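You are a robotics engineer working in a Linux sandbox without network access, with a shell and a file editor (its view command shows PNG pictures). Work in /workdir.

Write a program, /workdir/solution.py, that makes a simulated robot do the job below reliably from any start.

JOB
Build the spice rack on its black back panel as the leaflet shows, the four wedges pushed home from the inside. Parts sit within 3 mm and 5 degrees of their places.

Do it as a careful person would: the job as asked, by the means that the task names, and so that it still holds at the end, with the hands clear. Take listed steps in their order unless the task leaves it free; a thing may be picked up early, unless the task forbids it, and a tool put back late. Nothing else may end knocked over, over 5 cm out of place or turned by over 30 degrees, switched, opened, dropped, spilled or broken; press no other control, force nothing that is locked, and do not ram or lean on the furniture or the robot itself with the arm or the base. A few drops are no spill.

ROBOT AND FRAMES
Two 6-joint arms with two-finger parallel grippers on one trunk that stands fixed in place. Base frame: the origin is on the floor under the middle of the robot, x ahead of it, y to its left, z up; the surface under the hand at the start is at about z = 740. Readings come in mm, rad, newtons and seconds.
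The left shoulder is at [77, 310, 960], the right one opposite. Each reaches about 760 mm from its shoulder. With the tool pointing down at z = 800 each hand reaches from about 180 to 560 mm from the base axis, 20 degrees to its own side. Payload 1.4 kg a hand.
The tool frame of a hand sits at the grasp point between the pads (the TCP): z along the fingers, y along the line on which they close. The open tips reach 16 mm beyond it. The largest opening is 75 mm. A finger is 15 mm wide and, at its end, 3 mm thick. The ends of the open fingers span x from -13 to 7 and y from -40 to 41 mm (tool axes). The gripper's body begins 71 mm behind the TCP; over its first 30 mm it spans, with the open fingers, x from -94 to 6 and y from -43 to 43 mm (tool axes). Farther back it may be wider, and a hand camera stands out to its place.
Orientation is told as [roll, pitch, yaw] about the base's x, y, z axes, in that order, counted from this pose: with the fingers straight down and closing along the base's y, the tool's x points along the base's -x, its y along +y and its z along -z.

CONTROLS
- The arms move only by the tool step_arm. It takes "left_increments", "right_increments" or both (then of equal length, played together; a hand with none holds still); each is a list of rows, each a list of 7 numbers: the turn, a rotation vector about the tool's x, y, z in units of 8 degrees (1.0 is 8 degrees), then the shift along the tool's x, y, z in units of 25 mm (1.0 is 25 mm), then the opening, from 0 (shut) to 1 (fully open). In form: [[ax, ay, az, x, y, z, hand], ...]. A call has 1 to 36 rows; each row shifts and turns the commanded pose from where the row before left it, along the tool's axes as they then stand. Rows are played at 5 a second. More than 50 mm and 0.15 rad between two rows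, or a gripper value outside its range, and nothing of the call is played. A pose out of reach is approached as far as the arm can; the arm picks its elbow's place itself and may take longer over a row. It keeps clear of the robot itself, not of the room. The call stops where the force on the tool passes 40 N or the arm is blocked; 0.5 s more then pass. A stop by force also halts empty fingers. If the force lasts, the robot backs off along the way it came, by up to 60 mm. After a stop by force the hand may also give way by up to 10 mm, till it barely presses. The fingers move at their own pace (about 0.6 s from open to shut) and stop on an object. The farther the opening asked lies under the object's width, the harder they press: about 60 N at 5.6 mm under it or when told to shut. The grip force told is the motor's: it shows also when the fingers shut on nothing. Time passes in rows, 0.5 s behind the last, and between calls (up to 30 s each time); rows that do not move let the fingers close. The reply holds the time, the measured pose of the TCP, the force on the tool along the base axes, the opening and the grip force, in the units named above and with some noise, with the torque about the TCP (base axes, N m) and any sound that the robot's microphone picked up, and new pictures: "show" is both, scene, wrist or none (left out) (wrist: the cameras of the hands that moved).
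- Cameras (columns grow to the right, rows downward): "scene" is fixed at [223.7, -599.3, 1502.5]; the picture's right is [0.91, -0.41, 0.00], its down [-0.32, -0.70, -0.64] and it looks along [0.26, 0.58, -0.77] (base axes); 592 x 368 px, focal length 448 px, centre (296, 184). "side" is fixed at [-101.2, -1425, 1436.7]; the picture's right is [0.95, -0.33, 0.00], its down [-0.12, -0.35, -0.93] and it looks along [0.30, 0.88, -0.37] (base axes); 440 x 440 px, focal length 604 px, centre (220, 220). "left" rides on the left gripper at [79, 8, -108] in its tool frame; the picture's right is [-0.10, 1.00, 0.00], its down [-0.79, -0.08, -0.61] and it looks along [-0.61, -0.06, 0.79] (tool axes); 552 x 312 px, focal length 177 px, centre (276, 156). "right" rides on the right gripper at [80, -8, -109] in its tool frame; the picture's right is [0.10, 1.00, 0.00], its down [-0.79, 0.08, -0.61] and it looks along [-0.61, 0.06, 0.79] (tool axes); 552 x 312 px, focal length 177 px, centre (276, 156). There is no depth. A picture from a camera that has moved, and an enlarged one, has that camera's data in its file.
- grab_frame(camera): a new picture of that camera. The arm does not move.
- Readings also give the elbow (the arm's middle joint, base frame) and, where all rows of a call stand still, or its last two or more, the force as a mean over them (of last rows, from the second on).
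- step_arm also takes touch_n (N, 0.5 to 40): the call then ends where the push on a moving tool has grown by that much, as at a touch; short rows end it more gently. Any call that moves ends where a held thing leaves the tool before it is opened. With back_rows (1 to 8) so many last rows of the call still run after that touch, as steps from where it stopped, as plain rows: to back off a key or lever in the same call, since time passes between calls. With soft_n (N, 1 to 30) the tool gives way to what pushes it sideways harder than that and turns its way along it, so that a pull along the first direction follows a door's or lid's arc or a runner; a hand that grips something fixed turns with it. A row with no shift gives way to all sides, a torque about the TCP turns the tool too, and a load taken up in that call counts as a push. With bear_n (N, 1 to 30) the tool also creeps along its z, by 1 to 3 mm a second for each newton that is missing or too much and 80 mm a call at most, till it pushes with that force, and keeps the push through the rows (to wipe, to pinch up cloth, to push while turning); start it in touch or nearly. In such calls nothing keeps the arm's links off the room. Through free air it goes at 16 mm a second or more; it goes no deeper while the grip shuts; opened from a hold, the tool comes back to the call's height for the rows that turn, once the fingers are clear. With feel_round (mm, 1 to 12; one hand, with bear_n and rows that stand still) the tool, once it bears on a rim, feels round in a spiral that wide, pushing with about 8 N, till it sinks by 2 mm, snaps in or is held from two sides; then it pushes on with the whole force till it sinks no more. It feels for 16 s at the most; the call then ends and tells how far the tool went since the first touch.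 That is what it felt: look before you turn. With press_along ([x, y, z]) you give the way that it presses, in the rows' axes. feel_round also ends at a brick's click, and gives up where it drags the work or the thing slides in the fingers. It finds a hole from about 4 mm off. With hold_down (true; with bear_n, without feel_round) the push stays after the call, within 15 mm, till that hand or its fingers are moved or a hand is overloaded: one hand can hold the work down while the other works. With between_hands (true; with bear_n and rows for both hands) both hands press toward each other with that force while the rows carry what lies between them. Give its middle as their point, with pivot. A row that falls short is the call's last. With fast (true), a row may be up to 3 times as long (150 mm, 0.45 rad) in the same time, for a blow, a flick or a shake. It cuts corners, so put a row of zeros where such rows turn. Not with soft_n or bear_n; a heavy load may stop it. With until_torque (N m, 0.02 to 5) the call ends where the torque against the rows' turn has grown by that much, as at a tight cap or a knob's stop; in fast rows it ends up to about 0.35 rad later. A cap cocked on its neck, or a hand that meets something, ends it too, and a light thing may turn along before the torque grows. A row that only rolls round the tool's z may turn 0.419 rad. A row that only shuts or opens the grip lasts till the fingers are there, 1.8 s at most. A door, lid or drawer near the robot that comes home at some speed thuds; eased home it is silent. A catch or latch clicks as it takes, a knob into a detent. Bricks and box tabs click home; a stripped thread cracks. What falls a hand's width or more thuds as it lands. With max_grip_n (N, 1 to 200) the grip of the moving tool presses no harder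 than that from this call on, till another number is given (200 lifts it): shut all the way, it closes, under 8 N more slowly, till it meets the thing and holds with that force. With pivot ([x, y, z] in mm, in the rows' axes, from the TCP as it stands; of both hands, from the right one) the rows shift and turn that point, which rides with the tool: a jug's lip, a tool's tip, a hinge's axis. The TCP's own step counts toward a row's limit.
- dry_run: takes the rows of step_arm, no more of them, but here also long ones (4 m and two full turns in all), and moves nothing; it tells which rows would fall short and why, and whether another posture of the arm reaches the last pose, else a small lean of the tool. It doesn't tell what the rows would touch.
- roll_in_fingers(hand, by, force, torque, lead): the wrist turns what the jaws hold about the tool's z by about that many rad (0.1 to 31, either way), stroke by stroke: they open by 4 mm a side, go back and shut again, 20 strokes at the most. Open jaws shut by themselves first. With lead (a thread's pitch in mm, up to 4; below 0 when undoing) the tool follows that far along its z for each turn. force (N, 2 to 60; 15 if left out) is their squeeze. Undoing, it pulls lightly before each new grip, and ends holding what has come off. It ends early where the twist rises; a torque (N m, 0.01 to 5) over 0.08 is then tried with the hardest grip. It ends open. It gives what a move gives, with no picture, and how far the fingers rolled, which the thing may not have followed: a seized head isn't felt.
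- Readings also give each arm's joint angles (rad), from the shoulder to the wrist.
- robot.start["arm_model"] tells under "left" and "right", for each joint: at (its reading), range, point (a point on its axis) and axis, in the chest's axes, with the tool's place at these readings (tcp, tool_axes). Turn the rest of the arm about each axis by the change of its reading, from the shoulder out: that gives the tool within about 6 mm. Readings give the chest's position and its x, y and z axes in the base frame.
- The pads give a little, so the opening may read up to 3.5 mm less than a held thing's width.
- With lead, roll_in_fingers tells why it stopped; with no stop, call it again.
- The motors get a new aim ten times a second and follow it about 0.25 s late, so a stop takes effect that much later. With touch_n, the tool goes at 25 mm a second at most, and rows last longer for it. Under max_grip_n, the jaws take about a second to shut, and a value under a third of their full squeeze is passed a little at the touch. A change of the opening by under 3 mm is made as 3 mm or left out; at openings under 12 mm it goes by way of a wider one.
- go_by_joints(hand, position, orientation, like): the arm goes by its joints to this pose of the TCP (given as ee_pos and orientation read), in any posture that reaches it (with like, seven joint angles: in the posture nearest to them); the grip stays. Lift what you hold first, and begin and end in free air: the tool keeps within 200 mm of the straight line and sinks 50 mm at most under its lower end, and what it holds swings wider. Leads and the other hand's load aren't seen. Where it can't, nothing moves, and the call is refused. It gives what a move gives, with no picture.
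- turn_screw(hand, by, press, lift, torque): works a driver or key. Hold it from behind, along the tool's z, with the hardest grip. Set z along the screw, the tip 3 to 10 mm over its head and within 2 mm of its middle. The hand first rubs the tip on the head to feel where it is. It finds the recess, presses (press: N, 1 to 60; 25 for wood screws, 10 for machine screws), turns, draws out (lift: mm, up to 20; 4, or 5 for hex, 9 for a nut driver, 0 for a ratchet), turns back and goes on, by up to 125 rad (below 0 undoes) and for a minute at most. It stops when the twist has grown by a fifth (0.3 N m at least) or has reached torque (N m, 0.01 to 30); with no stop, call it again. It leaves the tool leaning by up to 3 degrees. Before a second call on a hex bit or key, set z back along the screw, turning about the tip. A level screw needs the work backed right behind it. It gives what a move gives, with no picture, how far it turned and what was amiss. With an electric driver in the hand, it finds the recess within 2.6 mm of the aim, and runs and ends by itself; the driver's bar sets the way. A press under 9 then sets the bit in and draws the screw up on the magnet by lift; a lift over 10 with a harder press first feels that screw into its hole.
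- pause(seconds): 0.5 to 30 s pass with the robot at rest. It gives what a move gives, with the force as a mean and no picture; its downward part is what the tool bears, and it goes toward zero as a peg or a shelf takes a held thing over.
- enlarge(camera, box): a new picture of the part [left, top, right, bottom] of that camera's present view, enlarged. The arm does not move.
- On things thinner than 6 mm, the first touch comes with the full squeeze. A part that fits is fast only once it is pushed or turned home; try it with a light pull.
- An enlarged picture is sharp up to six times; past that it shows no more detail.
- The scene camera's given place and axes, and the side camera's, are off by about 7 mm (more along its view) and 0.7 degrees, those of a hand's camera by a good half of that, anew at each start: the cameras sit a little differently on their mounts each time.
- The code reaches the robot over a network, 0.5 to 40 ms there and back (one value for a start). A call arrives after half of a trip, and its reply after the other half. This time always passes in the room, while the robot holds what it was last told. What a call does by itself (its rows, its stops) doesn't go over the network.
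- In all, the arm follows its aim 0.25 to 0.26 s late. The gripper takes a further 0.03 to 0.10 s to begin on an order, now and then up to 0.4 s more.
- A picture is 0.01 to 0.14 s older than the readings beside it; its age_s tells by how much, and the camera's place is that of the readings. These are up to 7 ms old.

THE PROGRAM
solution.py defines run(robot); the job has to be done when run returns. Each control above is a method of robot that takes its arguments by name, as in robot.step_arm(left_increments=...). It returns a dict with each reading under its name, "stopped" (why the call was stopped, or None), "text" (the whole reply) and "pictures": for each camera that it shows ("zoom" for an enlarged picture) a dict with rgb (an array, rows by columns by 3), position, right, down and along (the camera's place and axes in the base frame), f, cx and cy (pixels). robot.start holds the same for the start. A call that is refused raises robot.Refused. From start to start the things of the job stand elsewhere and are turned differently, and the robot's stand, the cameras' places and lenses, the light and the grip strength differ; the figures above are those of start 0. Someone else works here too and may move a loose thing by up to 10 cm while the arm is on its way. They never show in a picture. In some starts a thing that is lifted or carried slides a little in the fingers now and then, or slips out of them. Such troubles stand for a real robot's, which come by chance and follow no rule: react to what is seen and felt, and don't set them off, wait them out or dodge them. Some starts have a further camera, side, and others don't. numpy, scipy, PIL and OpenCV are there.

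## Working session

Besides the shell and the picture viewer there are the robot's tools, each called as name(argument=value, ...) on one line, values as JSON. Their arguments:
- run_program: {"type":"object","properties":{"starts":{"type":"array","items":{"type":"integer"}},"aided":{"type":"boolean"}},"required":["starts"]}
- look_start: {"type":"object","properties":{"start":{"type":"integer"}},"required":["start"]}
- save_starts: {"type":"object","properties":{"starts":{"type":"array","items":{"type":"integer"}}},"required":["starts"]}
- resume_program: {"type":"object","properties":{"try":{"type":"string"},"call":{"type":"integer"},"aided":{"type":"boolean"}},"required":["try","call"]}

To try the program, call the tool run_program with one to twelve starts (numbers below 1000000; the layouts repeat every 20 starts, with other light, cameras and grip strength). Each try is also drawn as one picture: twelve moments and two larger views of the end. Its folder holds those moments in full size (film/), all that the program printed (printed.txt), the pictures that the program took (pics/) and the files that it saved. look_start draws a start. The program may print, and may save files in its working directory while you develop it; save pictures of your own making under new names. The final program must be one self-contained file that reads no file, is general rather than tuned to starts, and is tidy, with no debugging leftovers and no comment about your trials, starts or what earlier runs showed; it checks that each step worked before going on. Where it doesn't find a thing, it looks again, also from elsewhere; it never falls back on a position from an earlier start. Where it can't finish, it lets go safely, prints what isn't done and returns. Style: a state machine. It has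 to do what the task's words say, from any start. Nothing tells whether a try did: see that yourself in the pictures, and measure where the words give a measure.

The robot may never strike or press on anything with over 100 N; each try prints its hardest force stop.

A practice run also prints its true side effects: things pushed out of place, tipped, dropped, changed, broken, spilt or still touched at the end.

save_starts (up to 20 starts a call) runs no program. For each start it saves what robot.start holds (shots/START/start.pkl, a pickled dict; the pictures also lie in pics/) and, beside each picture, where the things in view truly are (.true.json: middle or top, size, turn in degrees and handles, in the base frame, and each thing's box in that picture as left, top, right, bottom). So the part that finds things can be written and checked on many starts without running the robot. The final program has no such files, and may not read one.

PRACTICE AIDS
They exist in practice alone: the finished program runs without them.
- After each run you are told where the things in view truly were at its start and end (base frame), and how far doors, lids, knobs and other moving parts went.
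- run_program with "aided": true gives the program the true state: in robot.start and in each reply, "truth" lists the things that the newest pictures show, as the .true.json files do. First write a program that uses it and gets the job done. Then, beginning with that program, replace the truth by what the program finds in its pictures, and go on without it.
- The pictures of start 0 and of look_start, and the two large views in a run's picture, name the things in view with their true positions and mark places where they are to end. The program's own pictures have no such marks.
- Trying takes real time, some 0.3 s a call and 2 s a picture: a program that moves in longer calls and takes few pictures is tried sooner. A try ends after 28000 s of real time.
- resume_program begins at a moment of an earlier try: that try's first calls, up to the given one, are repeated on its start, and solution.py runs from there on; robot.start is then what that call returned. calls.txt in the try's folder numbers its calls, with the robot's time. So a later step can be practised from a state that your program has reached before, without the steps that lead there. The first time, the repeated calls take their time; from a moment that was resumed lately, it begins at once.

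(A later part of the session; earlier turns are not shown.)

```bash
cd /workdir; cat src/e_work.py
```

```text
# ---------------------------------------------------------------- looking, taking and putting down

def on_bench(mm, degrees):
    return spread([mm, mm, 0.15], [0.1, 0.1, degrees])


SEATED = spread(0.25, 0.15)


class Lost(Setback):
    """A part is not where it was thought to be."""

    def __init__(self, part):
        super().__init__(f"a {NAMES[part.board]} is not where it was")
        self.part = part


def play_in_fingers(part, mm, degrees):
    """Covariance, in the part's frame, of a slide and a twist between the pads."""
    gain = adjoint(inv(part.local))
    return gain @ spread([mm, 0.4, mm], [0.7, degrees, 0.7]) @ gain.T


class Workplace:
    """The two hands and what they know of the bench."""

    SEEN, PLAIN = 0.4, 0.85
    CLEARLY_BETTER = 15.0

    def __init__(self, robot):
        self.robot, self.belief, self.bench = robot, Belief(), BenchMap()
        self.hands = [Hand(robot, name, self.belief) for name in ("left", "right")]
        self.things, self.back, self.clutter, self.eyes = [], None, np.zeros((0, 3)), []

    def add(self, board, T, cov=None, parent=None):
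        thing = Node(T, parent, board)
        self.things.append(thing)
        if cov is not None:
            self.belief.put(thing, cov)
        return thing

    def remove(self, thing):
        self.things.remove(thing)
        self.belief.forget(thing)

    def add_holder(self, part):
        """Adds the plate and the cleats that keep a board upright."""
        self.add(PLATE, levelled(part.world, BENCH_Z + 3))
        for way in (-1, 1):
            self.add(CLEAT, levelled(part.world, BENCH_Z + 17) @ shift(y=way * (part.board.size[1] / 2 + 5)))

    def all(self, *boards):
        return [t for t in self.things if t.board in boards]

    def standing(self, *but):
        """All things that no hand holds."""
        return [t for t in self.things if t not in but and t not in [hand.held for hand in self.hands]]

    def obstacles(self, *but):
        return Obstacles(self.standing(*but), self.clutter)

    def parts_near(self, T, distance, *but):
        return [t for t in self.standing(*but) if t.board not in FIXTURES
                and np.linalg.norm(apply(t.world, t.board.skin) - T[:3, 3], axis=1).min() < distance]

    # -- looking

    def find_mount(self, hand):
        box = hand.shoot().view().box_round(apply(hand.pose, block((8, -10), (-48, 48), (16, -12))), 3)
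        view = View(hand.enlarged(box), hand.camera)
        fit = FingerFit(hand, view).step([view], 8, 30, 200).loosen(8).step([view], 8, 8)
        if fit.found[fit.fingers] > 0.5:
            self.belief.absorb(fit)
        else:
            fit.undo()
        self.belief.forget(fit.fingers)
        return fit.found[fit.fingers] > 0.5

    def study(self, shots, targets, close_ups=(), slips=None):
        """Fits the targets to a shot from one hand or from each, and to close-ups of some points while the shots
        are new. The slips give, for some targets, how far they may have gone if they no longer fit where they were.
        Returns, for each target that it saw, the share of its edges that it found."""
        wide, near, targets = [shot.view() for shot in shots], [], list(targets)

        def fitted(belief):
            fit = Fit(belief, targets, self.things, wide)
            fit.step(wide, 8, 35, 150).loosen(8).step(wide, 6, 10)
            if close_ups:
                near[:] = near or [shot.close_up(view.box_round(points())) for shot, view in zip(shots, wide) for points in close_ups]
                fit.loosen(8).step(wide + near, 8, 28, 40)
            return fit.loosen(4).step(wide + near, 8, 10).loosen(2).step(wide + near, 8, 5)

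        while targets:
            fit = fitted(self.belief)
            if slips and min(fit.found[t] for t in slips) < self.PLAIN:
                fit.undo()
                bold = Belief().become(self.belief)
                for thing, cov in slips.items():
                    bold.widen(thing, cov)
                rival = fitted(bold)
                if rival.score > fit.score + self.CLEARLY_BETTER:
                    fit = rival
                    self.belief.become(bold)
                else:
                    rival.undo()
                    fit.redo()
            slips, missing = None, [t for t in targets if fit.count[t] >= 8 and fit.found[t] < self.SEEN]
            if not missing:
                self.belief.absorb(fit)
                return {t: fit.found[t] for t in targets if fit.count[t] >= 8}
            fit.undo()
            targets.remove(min(missing, key=fit.found.get))
        return {}

    def look(self, hands, targets, close_ups=(), slips=None):
        shots = [hand.shoot(*[other for other in hands if other is not hand]) for hand in hands]
        seen = self.study(shots, targets, close_ups, slips)
        for hand in hands:
            hand.keep_correction()
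        return seen

    @staticmethod
    def close_ups(part, points):
        """For each of some points of a part, a function that tells what a close-up of it has to show."""
        return [lambda p=p: apply(part.world, p + np.array(block((-32, 32), (-24, 24), (-12, 34)))) for p in points]

    # -- moving

    def swing(self, hand, target):
        """Brings the tool near a pose, round the things on the bench."""
        load = hand.held and Solid(apply(hand.held.local, hand.held.board.corners()), 2)
        goal, margin = (result[0] for result in hand.postures([target]))
        for detour in (0, 0.4, 1.0) if margin > 0 else ():
            with contextlib.suppress(OutOfReach):
                return hand.follow(find_route(hand, goal, self.obstacles(), load, detour))
        raise OutOfReach(f"the {hand.name} arm cannot get to where it is needed")

    def travel(self, hand, target):
        self.swing(hand, target)
        hand.settle(target, 2.0, 0.8)

    def park(self, hand):
        rest = shift(300, hand.side * 370, 980) @ rot("z", hand.side * 10) @ DOWN
        if gap(hand.pose, rest)[0] > 20:
            self.swing(hand, rest)

    def other(self, hand):
        return self.hands[hand is self.hands[0]]

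    def make_way_for(self, hand):
        self.park(self.other(hand))

    def watch(self, hand, tools, points, facing):
        """Brings the other hand to where its camera sees the points that this hand works on from the tool poses.
        Returns the hands that can look."""
        watcher = self.other(hand)
        T = viewpoint(watcher, hand, tools, points, facing, self.standing(), self.obstacles())
        watcher.opening = watcher.FULL_OPENING
        if T is not None:
            with contextlib.suppress(OutOfReach):
                self.swing(watcher, T)
                return [hand, watcher]
        self.park(watcher)
        return [hand]

    # -- taking and letting go

    def close_on(self, hand, part, grasp):
        """Closes the hand on a part, looking at it on the way."""
        self.make_way_for(hand)
        hand.opening = grasp.opening
        self.travel(hand, part.world @ grasp.approach @ HOVER)
        hand.grasp, self.eyes = grasp, [hand]
        close_ups = self.close_ups(part, [grasp.approach[:3, 3] - [0, 0, 14]])
        for height in (28, 0):
            self.belief.widen(part, on_bench(1.5, 1.5))
            if part not in self.look([hand], [part], close_ups, {part: on_bench(10, 8)}):
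                raise Lost(part)
            hand.glide(part.world @ grasp.approach @ shift(z=-height))
            hand.settle(part.world @ grasp.approach @ shift(z=-height))
        hand.grip(0)
        if not hand.is_holding():
            raise Lost(part)

    def take(self, hand, part, grasp):
        """Grips a part, which the fingers centre and turn into line."""
        self.close_on(hand, part, grasp)
        hand.held = part
        part.attach(hand.frame)
        twist = to_vector(inv(grasp.approach) @ inv(part.local)) * [1, 0, 1, 0, 1, 0]
        part.local = inv(grasp.tool @ from_vector(twist))
        self.belief.put(part, play_in_fingers(part, 1.5 + abs(grasp.slew) / 10, 1.5))

    def carry(self, hand, *targets, **options):
        """Moves the held part along straight lines through poses."""
        hand.glide(*[T @ inv(hand.held.local) for T in targets], **options)
        self.check_hold(hand)

    def bring(self, hand, T):
        """Carries the held part to a pose, round the things on the bench."""
        self.travel(hand, T @ inv(hand.held.local))
        self.check_hold(hand)

    @staticmethod
    def check_hold(hand):
        if not hand.is_holding():
            raise Setback(f"a {NAMES[hand.held.board]} has slipped out of the fingers")

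    def look_at_held(self, hand, company, points, play):
        """Looks at the held part, which has this much play since the last look unless it has slid."""
        part = hand.held
        self.belief.widen(part, play_in_fingers(part, play, play))
        return self.look(self.eyes, [part] + company, self.close_ups(part, points), {part: play_in_fingers(part, 7, 6)})

    def touch_down(self, hand, T):
        """Lowers the held part to a pose, and on until the hand stays behind its command because the part bears."""
        self.carry(hand, shift(z=9) @ T)
        hand.settle(shift(z=9) @ T @ inv(hand.held.local), 1.2, 0.7)
        for depth in range(4, 20, 3):
            self.carry(hand, shift(z=-depth) @ T, speed=28)
            if hand.pose[2, 3] - (T @ inv(hand.held.local))[2, 3] + depth > 3.2:
                break

    def put_down(self, hand, T):
        part, company = hand.held, self.parts_near(T, 120)
        foot = np.array([[0, 0, -part.board.size[2] / 2]])
        self.eyes = [hand]
        self.bring(hand, LIFT @ T)
        self.look_at_held(hand, company, foot, 1.0)
        self.touch_down(hand, T)
        hand.glide(hand.pose)
        self.let_go(hand, levelled(part.world, T[2, 3]), None, on_bench(2, 3))
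        if part not in self.look([hand], [part] + company, self.close_ups(part, foot), {part: on_bench(8, 8)}):
            raise Lost(part)

    def let_go(self, hand, local, parent, cov):
        part, hand.held = hand.held, None
        part.local, part.parent = local, parent
        self.belief.put(part, cov)
        self.open_and_leave(hand)

    @staticmethod
    def open_and_leave(hand):
        opening, hand.grasp, hand.aim = hand.grasp.opening, None, hand.read
        hand.grip(opening)
        hand.glide(hand.pose @ HOVER)
```

```bash
cd /workdir; cat src/f_survey.py
```

```text
# ---------------------------------------------------------------- finding things

def ramp(x, low, high):
    return np.clip((x - low) / (high - low), 0, 1)


def tones(rgb):
    """Log brightness, redness and greenness."""
    red, green, blue = np.moveaxis(np.log(rgb + 15), -1, 0)
    return np.concatenate([colour(rgb), (green - (red + blue) / 2)[..., None]], -1)


def cues(light, red, green):
    """From 0 to 1, how much a colour is of each kind; its tones are given relative to the bench's."""
    warm, dark = ramp(red, 0.15, 0.4), ramp(light, -0.4, -0.7) * ramp(red, 0.5, 0.3)
    coloured = ramp(np.abs(green), 0.1, 0.2)
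    return {"warm": warm, "dark": dark, "pale": warm * ramp(light, 0, 0.4) * ramp(red, 1.1, 0.85),
            "bench": ramp(np.abs(red), 0.3, 0.15) * ramp(light, -0.9, -0.6) * (1 - coloured),
            "thing": np.max([ramp(red, 0.35, 0.5), ramp(light, -0.7, -1.0), ramp(light, 0.5, 0.8), coloured], axis=0)}


class Sweep:
    """What several shots agree on, at any height over the bench. What the screens hide is left out."""

    PITCH = BenchMap.PITCH / 2
    CELLS = np.indices(2 * np.array(BenchMap.SHAPE)).transpose(1, 2, 0) * PITCH + BenchMap.CORNER

    def __init__(self, shots, screens=()):
        self.views, self.cues = [shot.fixed_view() for shot in shots], []
        middle = self.points(0)[60:260:4, 100:500:4].reshape(-1, 3)
        for shot, view in zip(shots, self.views):
            rgb = np.vstack([v.colours_at(middle) for s, v in zip(shots, self.views) if s.hand is shot.hand])
            blue = rgb[:, 2] - rgb[:, 0]
            relative = tones(view.smooth) - np.median(tones(rgb[blue > np.median(blue)]), axis=0)
            self.cues.append(cues(*np.moveaxis(relative, 2, 0)))
        for view in self.views:
            view.hide([apply(t.world, t.board.corners()) for t in screens], 1.5)

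    def points(self, height):
        return np.dstack([self.CELLS, np.full(self.CELLS.shape[:2], BENCH_Z + height)])

    def level(self, cue, height):
        """For each cell at this height, from 0 to 1, how surely every view that sees it shows the cue there."""
        sums, origin = np.array([0.3, 0.4]), [*BenchMap.CORNER, BENCH_Z + height, 1]
        for view, shown in zip(self.views, self.cues):
            camera = view.camera.world
            lens = np.array([[view.f, 0, view.centre[0]], [0, view.f, view.centre[1]], [0, 0, 1]])
            warp = lens @ inv(camera)[:3] @ np.c_[[0, self.PITCH, 0, 0], [self.PITCH, 0, 0, 0], origin]
            votes = (np.dstack([1 - shown[cue], np.ones_like(shown[cue])]) * (1 - view.hidden[..., None])).astype(np.float32)
            votes = cv2.warpPerspective(votes, warp, self.CELLS.shape[1::-1], flags=cv2.INTER_LINEAR | cv2.WARP_INVERSE_MAP)
            squares = ((self.CELLS[:, :1, 0] - camera[0, 3]) ** 2 + (self.CELLS[:1, :, 1] - camera[1, 3]) ** 2
                       + (origin[2] - camera[2, 3]) ** 2) / 450 ** 2
            sums = sums + votes / (1 + squares * squares * squares)[..., None]
        return np.exp(-2.5 * sums[..., 0] / sums[..., 1]).astype(np.float32)

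    def section(self, board, T, height):
        """A template of the board's cross-section at a height, set against a ring round it."""
        half = int(max(board.size) / 2 / self.PITCH) + 14
        offsets = (np.indices((2 * half + 1,) * 2).reshape(2, -1).T - half) * self.PITCH
        local = apply(inv(T @ board.plane), np.c_[offsets, np.full(len(offsets), BENCH_Z + height)])
        inside = (np.abs(local) <= board.half).all(1)
        inside[inside] = board.contains(local[inside, :2])
        away = cv2.distanceTransform((~inside).reshape(2 * half + 1, -1).astype(np.uint8), cv2.DIST_L2, 3) * self.PITCH
        inside, ring = away == 0, (away > 2.5) & (away < 8 + min(board.size[:2]) / 15)
        return (inside / inside.sum() - ring / ring.sum()).astype(np.float32)

    def bare(self):
        """The largest patch of bench that nothing stands on."""
        bare = cv2.morphologyEx((self.level("bench", 0) > 0.45).astype(np.uint8), cv2.MORPH_OPEN, np.ones((5, 5), np.uint8))
        patches = cv2.connectedComponents(bare, connectivity=4)[1]
        return patches == 1 + np.bincount(patches.ravel(), minlength=2)[1:].argmax()

    def behind_front_edge(self):
        return self.CELLS[..., 0] > self.CELLS[(self.bare().sum(1) > 60).argmax(), 0, 0] + 12

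    def candidates(self, board, sign, most):
        """The poses where the board shows its sign best, the best first."""
        levels = np.array([self.level(sign.cue, height) for height in sign.heights]) * self.behind_front_edge()
        best, best_yaw = np.full(levels[0].shape, -1.0), np.zeros(levels[0].shape)
        for yaw in sign.yaws:
            score = np.mean([cv2.filter2D(level, -1, self.section(board, rot("z", yaw) @ sign.rest, height))
                             for level, height in zip(levels, sign.heights)], axis=0)
            best, best_yaw = np.maximum(best, score), np.where(score > best, yaw, best_yaw)
        for _ in range(most):
            cell = np.unravel_index(best.argmax(), best.shape)
            if best[cell] < 0.12:
                break
            yield shift(*self.CELLS[cell]) @ rot("z", best_yaw[cell]) @ sign.rest
            offsets = (self.CELLS - self.CELLS[cell]) @ rot("z", best_yaw[cell])[:2, :2]
            best[(np.abs(offsets) < board.size[:2] * [0.8, 0.5] + 10).all(2)] = -1


def resting(board, foot=0.0):
    return shift(z=BENCH_Z + foot + board.size[2] / 2)


Sign = collections.namedtuple("Sign", "rest cue heights yaws")

# How each thing rests, the cue that shows it, the heights over the bench where it does, and the headings to try.
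SIGNS = {
    BACK: Sign(resting(BACK), "dark", [11.5], range(0, 180, 4)),
    RAIL: Sign(resting(RAIL), "warm", [8], range(0, 180, 3)),
    SHELF: Sign(resting(SHELF, 6), "pale", [65.5], range(0, 180, 3)),
    SIDE: Sign(resting(SIDE, 6), "pale", [77, 103.5], range(0, 360, 3)),
    DIVIDER: Sign(resting(DIVIDER, 6), "pale", [65.5], range(0, 180, 4)),
    LEAFLET: Sign(shift(z=BENCH_Z + 1) @ rot("x", -27) @ shift(0, 10, 148.5), "warm", [6, 30], range(-130, -49)),
    WEDGE: Sign(resting(WEDGE), "warm", [5], range(0, 180, 10)),
}
KIT = {BACK: 1, SIDE: 2, SHELF: 2, DIVIDER: 1, RAIL: 2, WEDGE: 4}


def overlap(board, T, thing):
    """Whether a board at this pose would pass through the thing."""
    local = apply(inv(thing.world @ thing.board.plane) @ T, board.skin)
    local = local[(np.abs(local) < thing.board.half + [0, 0, 1]).all(1)]
    return thing.board.contains(local[:, :2]).sum() > len(board.skin) / 10


class Survey:
    """Looks over the bench with both hands' cameras, finds the parts, and learns how the arms' readings err."""

    # Where the tool goes, for the left hand: x, y, z, heading and tilt.
    STATIONS = ((340, 70, 960, -20, -5), (400, 230, 950, -75, 0), (470, 330, 930, -25, 15),
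                (330, 300, 950, 20, -5), (440, 70, 940, 45, 10), (270, 110, 950, 60, -15))

    def __init__(self, work, shots):
        self.work, self.belief, self.shots = work, work.belief, shots
        for part in work.all(*KIT):
            self.belief.forget(part)
        self.before = Belief().become(self.belief)

    @classmethod
    def go_round(cls, work, turn):
        """Takes the shots; each turn from slightly other places."""
        shots, aside = [], shift(0, 35 * np.sin(2.4 * turn)) @ rot("z", 15 * np.sin(1.7 * turn))
        for hand in work.hands:
            work.make_way_for(hand)
            hand.opening = hand.FULL_OPENING
            for x, y, z, heading, tilt in cls.STATIONS:
                poses = [shift(x, y * hand.side, z) @ aside @ rot("z", heading * hand.side) @ rot("y", -tilt - more) @ DOWN
                         for more in range(0, 20, 3)]
                with contextlib.suppress(OutOfReach):
                    work.travel(hand, poses[(hand.postures(poses)[1] > 0.1).argmax()])
                    shots.append(hand.shoot())
        return cls(work, shots)

    def calibrate(self, mm, degrees):
        """Fits the arms' errors and the parts' places to all shots, beginning with the doubts from before them."""
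        self.belief.become(self.before)
        parts = self.work.all(*KIT)
        for part in parts:
            self.belief.put(part, on_bench(mm, degrees) if part.parent is None else SEATED)
        for shot in self.shots:
            self.work.study([shot], parts)
        for hand in self.work.hands:
            hand.update_pose()

    def confirm(self, board, poses, cov, *but):
        """Fits the board from each of the poses to the shots that show it; returns the best agreement and pose."""
        others, results = self.work.standing(*but), []
        for T in poses:
            thing, belief = Node(T, None, board), Belief()
            belief.put(thing, cov)
            views = [shot.fixed_view() for shot in self.shots]
            views = sorted(views, key=lambda v: -len(edge_points(v, thing, others + [thing], 4)[0]))[:6]
            fit = Fit(belief, [thing], others, views)
            fit.step(views, 5, 12, 40).loosen(6).step(views, 4, 5)
            results.append((fit.score, fit.found[thing] * (fit.count[thing] >= 15), thing.local))
        return max(results, key=lambda result: result[0])[1:]

    def is_there(self, part):
        """Whether the part, or one that is mounted on it, shows where it is thought to be."""
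        return any(self.confirm(t.board, [t.world], spread(1.5, 1), t)[0] > 0.4 for t in self.work.things if part in t.chain())

    def find_back(self):
        work = self.work
        for T in Sweep(self.shots).candidates(BACK, SIGNS[BACK], 1):
            work.back = back = work.back or work.add(BACK, T)
            back.local = min(T, T @ rot("z", 180), key=lambda S: gap(S, back.local)[1])
            self.calibrate(12, 4)
            if not any(t.parent is back for t in work.things):
                back.local = self.confirm(BACK, [back.local, back.local @ rot("z", 180)], on_bench(2, 1), back)[1]

    def search(self, board):
        """Adds the parts of this kind that are not known yet."""
        work, in_holder = self.work, board in (SIDE, SHELF, DIVIDER)
        if len(work.all(board)) == KIT[board]:
            return
        screens = [t for t in work.things if t.board is not BACK] if board is WEDGE else []
        for T in Sweep(self.shots, screens).candidates(board, SIGNS[board], KIT[board] + 5):
            if len(work.all(board)) < KIT[board] and not any(overlap(board, T, thing) for thing in work.things):
                flips = (0, 180) if board in (SIDE, WEDGE) else (0,)
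                agreement, T = self.confirm(board, [T @ rot("z", a) for a in flips], on_bench(4, 1 + 300 / board.size[0]))
                if agreement > (0.25 if in_holder else 0.55):
                    part = work.add(board, T, on_bench(3, 3))
                    if in_holder and all(gap(T, plate.world)[0] > 60 or abs(apply(inv(plate.world), T[:3, 3])[1]) > 20
                                         for plate in work.all(PLATE)):
                        work.add_holder(part)

    def map_bench(self):
        """Notes where the bench is bare, and piles up points where other people's things stand."""
        bench, things = self.work.bench, self.work.things
        sweep, own = Sweep(self.shots, things), bench.under_any(things, 16)
        bench.bare |= sweep.bare()[::2, ::2] | bench.under_any(things, 8)
        solid, clutter = ~own & sweep.behind_front_edge()[::2, ::2], []
        for height in range(5, 200, 12):
            solid &= (sweep.level("thing", height) > 0.45)[::2, ::2]
            rim = solid & (cv2.erode(solid.astype(np.uint8), np.ones((3, 3), np.uint8)) == 0)
            clutter.append(sweep.points(height)[::2, ::2][rim])
        self.work.clutter = np.vstack(clutter)

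    def run(self):
        """Looks for the parts that are not known. Returns the kinds that are still missing."""
        work = self.work
        if work.back is None or not self.is_there(work.back):
            self.find_back()
        else:
            self.calibrate(3, 1.5)
        if work.back is None or not self.is_there(work.back):
            return [BACK]
        for board in (RAIL, SHELF, SIDE, DIVIDER):
            self.search(board)
        self.calibrate(5, 2)
        if not work.all(LEAFLET):
            for T in Sweep(self.shots, work.things).candidates(LEAFLET, SIGNS[LEAFLET], 1):
                work.add(LEAFLET, T)
        self.search(WEDGE)
        self.map_bench()
        return [board for board, number in KIT.items() if len(work.all(board)) < number]
```

```bash
cd /workdir; sed -n 1,300p src/g_job.py
```

```text
# ---------------------------------------------------------------- the joints of the rack

# The leading edge's offset from its place, the part's tilt, and the force to push with.
Stroke = collections.namedtuple("Stroke", "offset tilt force", defaults=[(0, 0, 0), (0, 0, 0)])

# A run-up to a pose just short of a touch, which is aimed by eye to within the slack; the pushes that follow;
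# and for each end of the leading edge how near its place these have to bring it.
Stage = collections.namedtuple("Stage", "run_up aim slack pushes depths")


def straight_in(aim, way, slack, pushes, depths):
    return Stage(aim._replace(offset=np.subtract(aim.offset, 12 * np.array(way))), aim, slack, pushes, depths)


def home(force, ends):
    return Stage(None, None, None, [Stroke((0, 0, 0), force=force)], [1.5] * ends)


def swaying(stroke, force):
    return [stroke._replace(force=np.add(stroke.force, way * np.array(force))) for way in (1, -1, 0)]


class Fitting:
    """How a part is worked into its place, in the axes of that place. A leading edge of the part goes in first,
    with the part tilted; a push to the side then finds the wall of the hole, and the part is straightened.
    The whole can be mirrored. A part that slides in over a bed first feels the bed's height."""

    def __init__(self, entry, way, sway, ends, mirrors, stages, bed=None):
        self.entry, self.way, self.sway, self.ends = shift(*entry), np.array(way), sway, np.array(ends, float)
        self.mirrors, self.stages, self.bed = [np.array(m) for m in mirrors], stages, bed

    def pose(self, mirror, stroke):
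        """The part's pose relative to its place."""
        R = (rot("x", stroke.tilt[0]) @ rot("y", stroke.tilt[1]) @ rot("z", stroke.tilt[2]))[:3, :3] * np.outer(mirror, mirror)
        lead = self.ends[0] * mirror
        return pose(lead + stroke.offset * mirror, R) @ shift(*-lead)

    def misses(self, mirror, wanted, actual):
        """For each end of the leading edge, the way from where it is to where it should be."""
        return apply(wanted, self.ends * mirror) - apply(actual, self.ends * mirror)

    def stage_at(self, mirror, actual):
        """The number of the first stage that a part at this pose has not passed."""
        misses = self.misses(mirror, np.eye(4), actual)
        astray = np.abs(misses[:, self.way == 0]).max(1) > 4
        passed = [(np.isinf(s.depths) | (misses @ self.way < s.depths) & ~astray).all() for s in self.stages]
        return (passed + [False]).index(False)

    def play(self, scale=1.0):
        """Covariance of a part that is in its place, but perhaps not quite home."""
        return spread(0.2 + 2 * np.abs(self.way), [0.3, 0.8, 0.2]) * scale ** 2


DOWNWARD, OUTWARD = (0, 0, -1), (1, 0, 0)


def halving_joint(half_span, entry):
    return Fitting((0, 0, entry), DOWNWARD, (2, 0, 0), [(half_span, 0, -30), (-half_span, 0, -30)], [(1, 1, 1)], [
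        straight_in(Stroke((0, 0, 63)), DOWNWARD, (0.6, 0.6, 1.3), [Stroke((0, 0, 53))], (56.5, 56.5)),
        straight_in(Stroke((0, 0, 33)), DOWNWARD, (0.6, 1.0, 1.3), [Stroke((0, 0, 24))], (27.5, 27.5)),
        home((0, 0, -4), 2)])


FITTINGS = {
    SIDE: Fitting((0, 0, 38), DOWNWARD, (0, 1.5, 0), [(-60, 6, -49), (69, 6, -49)], [(1, 1, 1), (1, -1, 1)], [
        straight_in(Stroke((0, -1.6, 14), (-11, 0, 0)), DOWNWARD, (0.5, 0.6, 1.2), [
            Stroke((0, -1.6, 9.6), (-11, 0, 0)),
            Stroke((0, 0, 9), (-11, 0, 0), (0, 1.8, 0)),
            Stroke((0, 0, 5.5), (-5, 0, 0), (0, 1.2, 0))], (8.3, 8.3)),
        home((0, 0, -4), 2)]),
    SHELF: halving_joint(SIDE_X, 104),
    DIVIDER: halving_joint(45, 84),
    RAIL: Fitting((0, 0, 50), DOWNWARD, (2.2, 0, 0), [(106, 0, -4.5), (-106, 0, -4.5)], [(1, 1, 1), (-1, 1, 1)], [
        straight_in(Stroke((1.8, 0, 29), (0, 9, 0)), DOWNWARD, [(0.7, 1.0, 1.2), (2, 2, 4)], [
            Stroke((1.8, 0, 23.7), (0, 9, 0)),
            Stroke((0, 0, 23), (0, 9, 0), (-1.8, 0, 0)),
            Stroke((0, 0, 21.5), (0, 4.5, 0), (-0.8, 0, 0))], (24.5, np.inf)),
        Stage(Stroke((0, 0, 21.5), (0, 4.5, 0)), Stroke((0, 0, 21.5), (0, 2.3, 0)), [(2, 2, 2), (0.6, 1.3, 1.5)],
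              swaying(Stroke((0, 0, 22.5), (0, 0.2, 0)), (2.2, 0, 0)) + [Stroke((0, 0, 22.5), (0, -0.9, 0))], (25.5, 24.3)),
        home((0, 0, -4), 2)]),
    WEDGE: Fitting((-42, 0, 26), OUTWARD, (0, 1.5, 0), [(23, 4.5, -11)], [(1, 1, 1), (1, -1, 1)], [
        straight_in(Stroke((-34, -2, 1.4), (0, 3, -12)), OUTWARD, (2, 0.8, 0.55), [
            Stroke((-28, -2, 1.4), (0, 3, -12)),
            Stroke((-27.5, 0, 1.4), (0, 3, -12), (0.4, 1.3, 0)),
            Stroke((-24, 0, 1), (0, 2, -4), (0.8, 0.8, 0)),
            Stroke((-17, 0, 0.6), (0, 1, 0), (1, 0, 0))], [24.5]),
        home((2.5, 0, 0), 1)], bed=Stroke((-40, -2, 0), (0, 5, -12))),
}


class Slot:
    """A place on the back panel, the ways round that a part may sit in it, and the part that sits there."""

    def __init__(self, board, place, turns=(0,)):
        self.board, self.places = board, [place @ rot("z", turn) for turn in turns]
        self.part, self.place, self.pressings = None, None, 0

    def is_home(self):
        if self.part is None:
            return False
        misses = FITTINGS[self.board].misses(1, self.place, self.part.local)
        return np.linalg.norm(misses, axis=1).max() < 1.8


def leaflet_order():
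    return ([Slot(SIDE, shift(x, 0, 43.5) @ rot("z", 90)) for x in (-SIDE_X, SIDE_X)]
            + [Slot(SHELF, shift(0, y, 36), (0, 180)) for y in SHELF_Y]
            + [Slot(DIVIDER, shift(0, np.mean(SHELF_Y), 36), (90, -90))]
            + [Slot(RAIL, shift(0, y, 70.5), (0, 180)) for y in RAIL_Y]
            + [Slot(WEDGE, rot("z", turn) @ shift(SIDE_X + 1, way * y, 86)) for turn, way in ((0, 1), (180, -1)) for y in RAIL_Y])


class Errand:
    """One move of one part with one grasp: into a slot, given the place in it, or else to a pose on the bench."""

    def __init__(self, cost, hands, costs, part, target, slot=None):
        self.choice = np.unravel_index(costs.argmin(), costs.shape)
        self.cost, self.hand, self.grasp = cost, hands[self.choice[0]], GRASPS[part.board][self.choice[1]]
        self.part, self.target, self.slot = part, target, slot
        self.fitting, self.mirror, self.trim = FITTINGS.get(part.board), None, np.eye(4)
        self.stage, self.jams = None, 0


# ---------------------------------------------------------------- choosing what to do

class Planner:
    """Knows which part sits where, and chooses the next errand."""

    def __init__(self, work):
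        self.work, self.hands, self.slots = work, work.hands, leaflet_order()
        self.stopovers = collections.Counter()
        self.distrust = {board: np.zeros((2, len(choices))) for board, choices in GRASPS.items()}

    @property
    def back(self):
        return self.work.back

    def mounted(self):
        return [slot.part for slot in self.slots if slot.part]

    def loose(self, *boards):
        return [t for t in self.work.standing(*self.mounted()) if t.board in boards]

    def open_slots(self):
        """The slots that the leaflet's present step has still to fill."""
        empty = [slot for slot in self.slots if not slot.part]
        return [slot for slot in empty if slot.board is empty[0].board]

    def forget(self, part):
        self.work.remove(part)
        for slot in self.slots:
            slot.part = None if slot.part is part else slot.part

    def building_site(self):
        """Where the back panel should lie so that both hands reach every joint: the farther aside, the nearer."""
        def best_x(y):
            return 428 - abs(y) / 2

        T = self.back.world
        square = 90 * np.sign(yaw_of(T))
        fixed = self.work.obstacles(self.back, *self.loose(RAIL, WEDGE))
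        if -45 < T[0, 3] - best_x(T[1, 3]) < 15 and abs(yaw_of(T) - square) < 10 and fixed.room_for(BACK, T) > 6:
            return T
        sites = [shift(best_x(y), y, T[2, 3]) @ rot("z", square) for y in range(-120, 121, 4)]
        return max(sites, key=lambda S: min(fixed.room_for(BACK, S), 40) - 0.05 * abs(S[1, 3]))

    def way_to(self, site):
        """Poses for the back panel on its way to the site, turning early or late as the holders allow."""
        T, fixed = self.back.world, self.work.obstacles(self.back, *self.loose(RAIL, WEDGE))
        steps, turn = np.linspace(0, 1, 13), wrap(yaw_of(site) - yaw_of(T))
        ways = [[shift(*(T[:3, 3] + s * (site - T)[:3, 3])) @ rot("z", yaw_of(T) + turn * s ** power) for s in steps]
                for power in (1, 0.5, 2)]
        return max(ways, key=lambda way: sum(min(fixed.room_for(BACK, S), 10) for S in way))

    def rack_before(self, board, site):
        """The rack as it will stand at the site when the turn of this kind of part has come."""
        earlier = itertools.takewhile(lambda slot: slot.board is not board, self.slots)
        return [Node(site, None, BACK)] + [Node(site @ s.places[0], None, s.board) for s in earlier]

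    def placing_costs(self, slots, site, obstacles):
        """For each way of filling one of the slots: the slot, the place, and the costs for each hand and grasp.
        A wedge can be steered into its hole only while the hand's camera is on the side of its tip."""
        board = slots[0].board
        fine_work = np.array([np.inf if board is WEDGE and g.tool[0, 0] < 0.5 else g.cost for g in GRASPS[board]])
        return [(slot, place, access(self.hands, board, site @ place, obstacles, fine_work, site @ place @ FITTINGS[board].entry))
                for slot in slots for place in slot.places]

    def taking_costs(self, part, obstacles):
        return access(self.hands, part.board, part.world, obstacles, self.distrust[part.board])

    def spots_for(self, part, keep_free=()):
        """Where a part can be put down: on the bench, or on the back panel while no shelf is on it."""
        spots = self.work.bench.spots(part.board, self.work.standing(part) + list(keep_free))
        if part.board is SIDE:
            obstacles = self.work.obstacles(part)
            poses = [self.back.world @ shift(x, 0, 55) @ rot("z", yaw) for x in (-20, 0, 20) for yaw in range(0, 360, 15)]
            spots += [(T, 0.5) for T in poses if obstacles.room_for(SIDE, T) > 25]
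        return spots

    def stopover_errand(self, part, taking, site, later, keep_free=()):
        """The move of a part to a spot from which it can be mounted among the later obstacles, or None."""
        slots = [slot for slot in self.slots if slot.board is part.board and not slot.part]
        rack = Obstacles(self.rack_before(part.board, site) + self.mounted())
        placing = np.min([costs for _, _, costs in self.placing_costs(slots, site, rack)], axis=0)
        cost, costs, T = stopover(self.hands, part.board, self.spots_for(part, keep_free), taking, placing,
                                  self.work.obstacles(part), later)
        return None if T is None else Errand(cost + 2 + 4 * self.stopovers[part], self.hands, costs, part, T)

    def clearing_errand(self, site):
        """The move of a rail or wedge that is in the back panel's way, or that the rack would put out of reach."""
        way = self.way_to(site)
        for part in self.loose(RAIL, WEDGE):
            neighbours = [t for t in self.work.standing(part, self.back) if t.board in FIXTURES + (part.board,)]
            later = Obstacles(neighbours + self.rack_before(part.board, site), self.work.clutter)
            in_the_way = min(Obstacles([part]).room_for(BACK, T) for T in way) < 10 and site is not self.back.world
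            if self.stopovers[part] < 2 and (in_the_way or self.taking_costs(part, later).min() > 7):
                errand = self.stopover_errand(part, self.taking_costs(part, self.work.obstacles(part)), site, later,
                                              [Node(T, None, BACK) for T in way])
                if errand:
                    return errand
        return None

    def drawing_errand(self, site):
        obstacles, costs = self.work.obstacles(self.back), self.distrust[BACK]
        for T in self.way_to(site)[::6]:
            costs = access(self.hands, BACK, T, obstacles, costs, T)
        return Errand(costs.min(), self.hands, costs, self.back, site) if np.isfinite(costs.min()) else None

    def building_errand(self):
        """The easiest move that brings the leaflet's present step forward."""
        slots, site = self.open_slots(), self.back.world
        ways = self.placing_costs(slots, site, self.work.obstacles())
        taking = {part: self.taking_costs(part, self.work.obstacles(part)) for part in self.loose(slots[0].board)}
        errands = [Errand((taking[part] + placing).min(), self.hands, taking[part] + placing, part, place, slot)
                   for part in taking for slot, place, placing in ways]
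        for part in sorted(taking, key=lambda p: taking[p].min()):
            if taking[part].min() + min(costs.min() for _, _, costs in ways) + 4 < min(e.cost for e in errands):
                errands += filter(None, [self.stopover_errand(part, taking[part], site, self.work.obstacles(part))])
        best = min(errands, key=lambda e: e.cost, default=None)
        if best is None or not np.isfinite(best.cost):
            raise Setback(f"no {NAMES[slots[0].board]} is in sight and in reach")
        return best

    def pressing_errand(self):
        """The grasp on a mounted part that is not quite home, or None."""
        for slot in self.slots:
            if slot.part and not slot.is_home() and slot.pressings < 2:
                slot.pressings += 1
                costs = self.placing_costs([slot], self.back.world, self.work.obstacles(slot.part))
                costs = next(c for _, place, c in costs if place is slot.place)
                if np.isfinite(costs.min()):
                    return Errand(costs.min(), self.hands, costs, slot.part, slot.place, slot)
        return None

    def riddance_errand(self, errand):
        """The move that gets the part of a failed errand out of the hand, or None."""
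        taking = np.full_like(self.distrust[errand.part.board], np.inf)
        taking[errand.choice] = 0
        return self.stopover_errand(errand.part, taking, self.back.world, self.work.obstacles())


# ---------------------------------------------------------------- the job

class Job:
    """The state machine. Each state does one step and returns the next state."""

    MOST_STEPS, MOST_SETBACKS, MOST_JAMS, MOST_DRAWINGS = 320, 12, 6, 3

    def __init__(self, robot):
        self.work = Workplace(robot)
        self.plan, self.hands, self.belief = Planner(self.work), self.work.hands, self.work.belief
        self.troubles = (Setback, robot.Refused, np.linalg.LinAlgError)
        self.errand, self.surveys, self.drawings, self.inspections = None, 0, 0, 0

    def run(self):
        state, setbacks = self.prepare, 0
        for _ in range(self.MOST_STEPS):
            try:
                state = state()
            except self.troubles as trouble:
                print("Setback:", trouble)
                self.note(trouble)
                setbacks += 1
                state = self.recover if setbacks <= self.MOST_SETBACKS else None
            if state is None:
                break
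        self.finish()

    @property
    def back(self):
        return self.work.back

    def note(self, trouble):
        """Makes the plan shun the grasp that was in use, and forget a part that has gone."""
        if self.errand:
            self.plan.distrust[self.errand.part.board][self.errand.choice] += 3
        if isinstance(trouble, Lost) and trouble.part is not self.back:
            self.plan.forget(trouble.part)
```

```bash
cd /workdir; sed -n 300,600p src/g_job.py
```

```text
            self.plan.forget(trouble.part)

    # -- finding things and choosing

    def prepare(self):
        """Finds how each camera sits on its hand, against another background if the fingers do not stand out."""
        for hand in self.hands:
            for heading in (-30, 30, 0):
                if self.work.find_mount(hand):
                    break
                self.work.travel(hand, shift(330, hand.side * 250, 960) @ rot("z", heading) @ DOWN)
        return self.survey

    def survey(self):
        self.surveys, self.errand = self.surveys + 1, None
        missing = Survey.go_round(self.work, self.surveys - 1).run()
        if BACK in missing or missing and self.surveys == 1:
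            raise Setback(f"a {NAMES[missing[0]]} cannot be found")
        return self.choose

    def choose(self):
        plan = self.plan
        self.errand = plan.pressing_errand()
        if self.errand:
            return self.take_hold_again
        if not plan.open_slots():
            return self.inspect
        if self.drawings < self.MOST_DRAWINGS:
            site = plan.building_site()
            self.errand = plan.clearing_errand(site)
            if self.errand:
                return self.pick_up
            self.errand = None if site is self.back.world else plan.drawing_errand(site)
            if self.errand:
                return self.draw_back_near
            self.drawings = self.MOST_DRAWINGS
        self.errand = plan.building_errand()
        return self.pick_up

    # -- moving parts about

    def draw_back_near(self):
        """Pinches the back panel between a slot and its edge and slides it to the building site."""
        back, site, hand, grasp = self.back, self.errand.target, self.errand.hand, self.errand.grasp
        self.drawings += 1
        self.work.close_on(hand, back, grasp)
        asked = back.world
        for _ in range(7):
            distance, angle = gap(back.world, site)
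            if distance < 8 and angle < 3:
                break
            T = self.plan.way_to(site)[int(np.ceil(12 * min(1, 45 / distance, 9 / (angle + 0.01))))]
            lead = to_vector(inv(back.world) @ asked)
            asked = T @ from_vector(np.r_[lead[:3].clip(-20, 20), lead[3:].clip(-0.1, 0.1)])
            hand.glide(asked @ grasp.tool, speed=50)
            back.local = levelled(hand.pose @ inv(grasp.tool), site[2, 3])
            self.belief.put(back, on_bench(5, 3))
            if back not in self.work.look([hand], [back]):
                break
        hand.glide(hand.pose)
        self.work.open_and_leave(hand)
        self.belief.widen(back, on_bench(2, 1.5))
        if back not in self.work.look([hand], [back], slips={back: on_bench(10, 6)}):
            raise Lost(back)
        return self.choose

    def pick_up(self):
        errand = self.errand
        self.work.take(errand.hand, errand.part, errand.grasp)
        self.work.carry(errand.hand, LIFT @ errand.part.world, speed=50)
        return self.line_up if errand.slot else self.put_down

    def put_down(self):
        self.plan.stopovers[self.errand.part] += 1
        self.work.put_down(self.errand.hand, self.errand.target)
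        return self.choose

    # -- working a part into its place

    def place(self):
        return self.back.world @ self.errand.target @ self.errand.trim

    def rack(self):
        return [self.back] + self.plan.mounted()

    def pose_for(self, stroke):
        return self.place() @ self.errand.fitting.pose(self.errand.mirror, stroke)

    def misses(self, stroke):
        errand = self.errand
        return errand.fitting.misses(errand.mirror, errand.fitting.pose(errand.mirror, stroke), inv(self.place()) @ errand.part.world)

    def look_at_joint(self, play):
        """Looks at the held part and the rack, and returns the stage that the part has got to."""
        errand = self.errand
        self.belief.widen(self.back, on_bench(1.5 * play, 0.6 * play))
        seen = self.work.look_at_held(errand.hand, self.rack(), errand.fitting.ends, play)
        if errand.part not in seen:
            raise Setback(f"a {NAMES[errand.part.board]} cannot be made out in the fingers")
        if len(seen) == 1:
            raise Lost(self.back)
        return errand.fitting.stage_at(errand.mirror, inv(self.place()) @ errand.part.world)

    def easiest_mirror(self):
        """The way of tilting the part that leaves the arm most room; after a jam, the other way if there is room."""
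        errand, obstacles = self.errand, self.work.obstacles()
        hand, fitting = errand.hand, errand.fitting

        def ease(mirror):
            tool = self.place() @ fitting.pose(mirror, fitting.stages[0].pushes[0]) @ inv(errand.part.local)
            room = min(hand.postures([tool])[1][0], 0.3) + min(obstacles.clearance(tool, hand.width), 3) / 10
            return room - 0.2 * (mirror is errand.mirror and errand.jams % 2 == 0)
        return max(fitting.mirrors, key=ease)

    def line_up(self):
        """Brings the part before its place, and the other hand to where it can watch."""
        errand = self.errand
        hand, fitting, entry = errand.hand, errand.fitting, self.place() @ errand.fitting.entry
        errand.mirror, errand.stage = self.easiest_mirror(), None
        self.work.bring(hand, entry)
        if not fitting.bed:
            poses = [self.pose_for(fitting.stages[0].aim), entry, self.place()]
            tools = np.array(poses) @ inv(errand.part.local)
            self.work.eyes = self.work.watch(hand, [*tools, tools[-1] @ HOVER], apply(poses[0], fitting.ends), entry[:3, 1])
        self.look_at_joint(1.5)
        errand.stage = 0
        return self.feel_bed if fitting.bed else self.insert

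    def feel_bed(self):
        """Sets the part's leading edge on the bed that it is to slide over, and notes the height that it shows there."""
        errand = self.errand
        self.work.touch_down(errand.hand, self.pose_for(errand.fitting.bed))
        self.look_at_joint(0.5)
        errand.trim = errand.trim @ shift(z=-self.misses(errand.fitting.bed)[0, 2])
        return self.insert

    def home_in(self, stage):
        """Runs the held part up to a pose, again and again, until it is felt and seen to end in line.
        The joints stick in small moves, but a run from the same way ends in the same place."""
        hand = self.errand.hand
        for attempt in range(10):
            self.work.carry(hand, *[self.pose_for(stage.run_up)] * 2, self.pose_for(stage.aim), speed=30)
            slack = np.array(stage.slack) * (1 + attempt / 8)
            if (np.abs(self.misses(stage.aim)) < slack).all():
                self.look_at_joint(0.2)
                if (np.abs(self.misses(stage.aim)) < 1.2 * slack).all():
                    break
            if hand.force[2] > 7:
                break
            hand.allow_for_lag(0.7 if attempt < 3 else 0.4)

    def push(self, strokes):
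        """Plays the strokes, and returns the stage that the part has got to."""
        errand, axes = self.errand, self.place()[:3, :3]
        for stroke in strokes:
            T = self.pose_for(stroke)
            push = (axes @ (stroke.force * errand.mirror), apply(T, errand.fitting.ends.mean(0) * errand.mirror))
            self.work.carry(errand.hand, T, T, speed=35, pushes=[push] * 2)
        return self.look_at_joint(0.7)

    def insert(self):
        """Takes the part through one stage of its way in."""
        errand, fitting = self.errand, self.errand.fitting
        stage = fitting.stages[errand.stage]
        if stage.aim:
            self.home_in(stage)
        reached = self.push(stage.pushes)
        if reached <= errand.stage:
            last = stage.pushes[-1]
            reached = self.push(swaying(last._replace(force=np.multiply(last.force, 1.5)), fitting.sway))
        jammed, errand.stage = reached <= errand.stage, reached
        if reached == len(fitting.stages):
            return self.release
        return self.back_off if jammed else self.insert

    def draw_back_to(self, distance):
        """Draws the part straight back until it is felt and seen to be that far from home."""
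        errand, way = self.errand, self.errand.fitting.way
        for _ in range(6):
            left = distance - (self.misses(Stroke((0, 0, 0))) @ way).min()
            if left < 3:
                return
            now = inv(self.place()) @ errand.part.world
            self.work.carry(errand.hand, *[self.place() @ shift(*-min(left, 25) * way) @ now] * 2, speed=40)
            self.look_at_joint(0.7)
            errand.hand.allow_for_lag(0.5)
        raise Setback(f"a {NAMES[errand.part.board]} does not come back out")

    def back_off(self):
        """After a jam: tries the stage again, the first one from afar. A part that is nearly home is let go."""
        errand, fitting = self.errand, self.errand.fitting
        errand.jams += 1
        if not fitting.stages[errand.stage].aim:
            return self.release if errand.jams >= 3 else self.insert
        if errand.jams >= self.MOST_JAMS:
            raise Setback(f"a {NAMES[errand.part.board]} does not go in")
        if errand.stage > 0:
            return self.insert
        self.draw_back_to(-fitting.entry[:3, 3] @ fitting.way)
        return self.line_up

    def check_seats(self, slots, points):
        """Looks how the slots' parts sit. Those that are home count as exactly there."""
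        for slot in slots:
            self.belief.put(slot.part, FITTINGS[slot.board].play())
        slips = {slot.part: FITTINGS[slot.board].play(3) for slot in slots}
        seen = self.work.look(self.work.eyes, self.rack(), self.work.close_ups(self.back, points), slips)
        for slot in slots:
            if slot.is_home():
                slot.part.local = slot.place
                self.belief.put(slot.part, SEATED)
        return seen

    def release(self):
        """Lets the part go and looks whether it sits in its place."""
        errand = self.errand
        hand, part, slot, way = errand.hand, errand.part, errand.slot, errand.fitting.way
        short = shift(*-way * max(0, (self.misses(Stroke((0, 0, 0))) @ way).mean()))
        self.work.carry(hand, self.place() @ short)
        slot.part, slot.place = part, errand.target
        self.work.let_go(hand, slot.place @ short, self.back, SEATED)
        self.belief.widen(self.back, on_bench(3, 1.5))
        if part not in self.check_seats([slot], apply(slot.place, errand.fitting.ends)):
            raise Lost(part)
        return self.choose

    def take_hold_again(self):
        """Grips a mounted part that is not quite home."""
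        errand = self.errand
        self.work.take(errand.hand, errand.part, errand.grasp)
        errand.slot.part, errand.mirror = None, errand.fitting.mirrors[0]
        errand.stage = min(self.look_at_joint(1.0), len(errand.fitting.stages) - 1)
        return self.insert if errand.stage else self.back_off

    # -- checking, recovering and ending

    def inspect(self):
        """Looks at the whole rack, with each hand from its own end."""
        work, slots = self.work, self.plan.slots
        self.inspections += 1
        for hand in self.hands:
            work.make_way_for(hand)
            end = SIDE_X * np.sign(hand.side * self.back.world[1, 0])
            points = np.array([(end, y, 80) for y in RAIL_Y])
            work.eyes = work.watch(work.other(hand), [work.other(hand).pose], apply(self.back.world, points), self.back.world[:3, 1])
            self.belief.widen(self.back, on_bench(2, 1))
            self.check_seats(slots, points)
        return None if all(slot.is_home() for slot in slots) or self.inspections >= 3 else self.choose

    def recover(self):
        """Frees the hands, and then has the bench looked over."""
        for hand in self.hands:
            if hand.held and hand.is_holding():
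                return self.set_aside
            if hand.held:
                part, hand.held = hand.held, None
                self.plan.forget(part)
            if hand.grasp:
                self.work.open_and_leave(hand)
        return self.survey

    def set_aside(self):
        """Takes the held part out of the rack and puts it down where it can be taken afresh."""
        errand, fitting = self.errand, self.errand.fitting
        if errand.stage is not None:
            errand.stage = None
            self.draw_back_to(-fitting.entry[:3, 3] @ fitting.way)
        self.work.make_way_for(errand.hand)
        self.errand = self.plan.riddance_errand(errand)
        if self.errand is None:
            self.errand, errand.jams = errand, 0
            return self.line_up if errand.slot else self.put_down
        self.put_down()
        return self.survey

    def finish(self):
        """Lets go of what is still held, on whatever is below it, clears the hands away and tells what is not done."""
        for hand in self.hands:
            with contextlib.suppress(*self.troubles):
                if hand.held:
                    hand.lower_until_touch()
            with contextlib.suppress(*self.troubles):
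                hand.held = None
                if hand.grasp:
                    self.work.open_and_leave(hand)
        for hand in self.hands * 2:
            with contextlib.suppress(*self.troubles):
                self.work.park(hand)
        undone = collections.Counter(NAMES[slot.board] for slot in self.plan.slots if not slot.is_home())
        print("Not done: " + ", ".join(f"{n} x {name}" for name, n in undone.items()) if undone else "The spice rack is built.")
```

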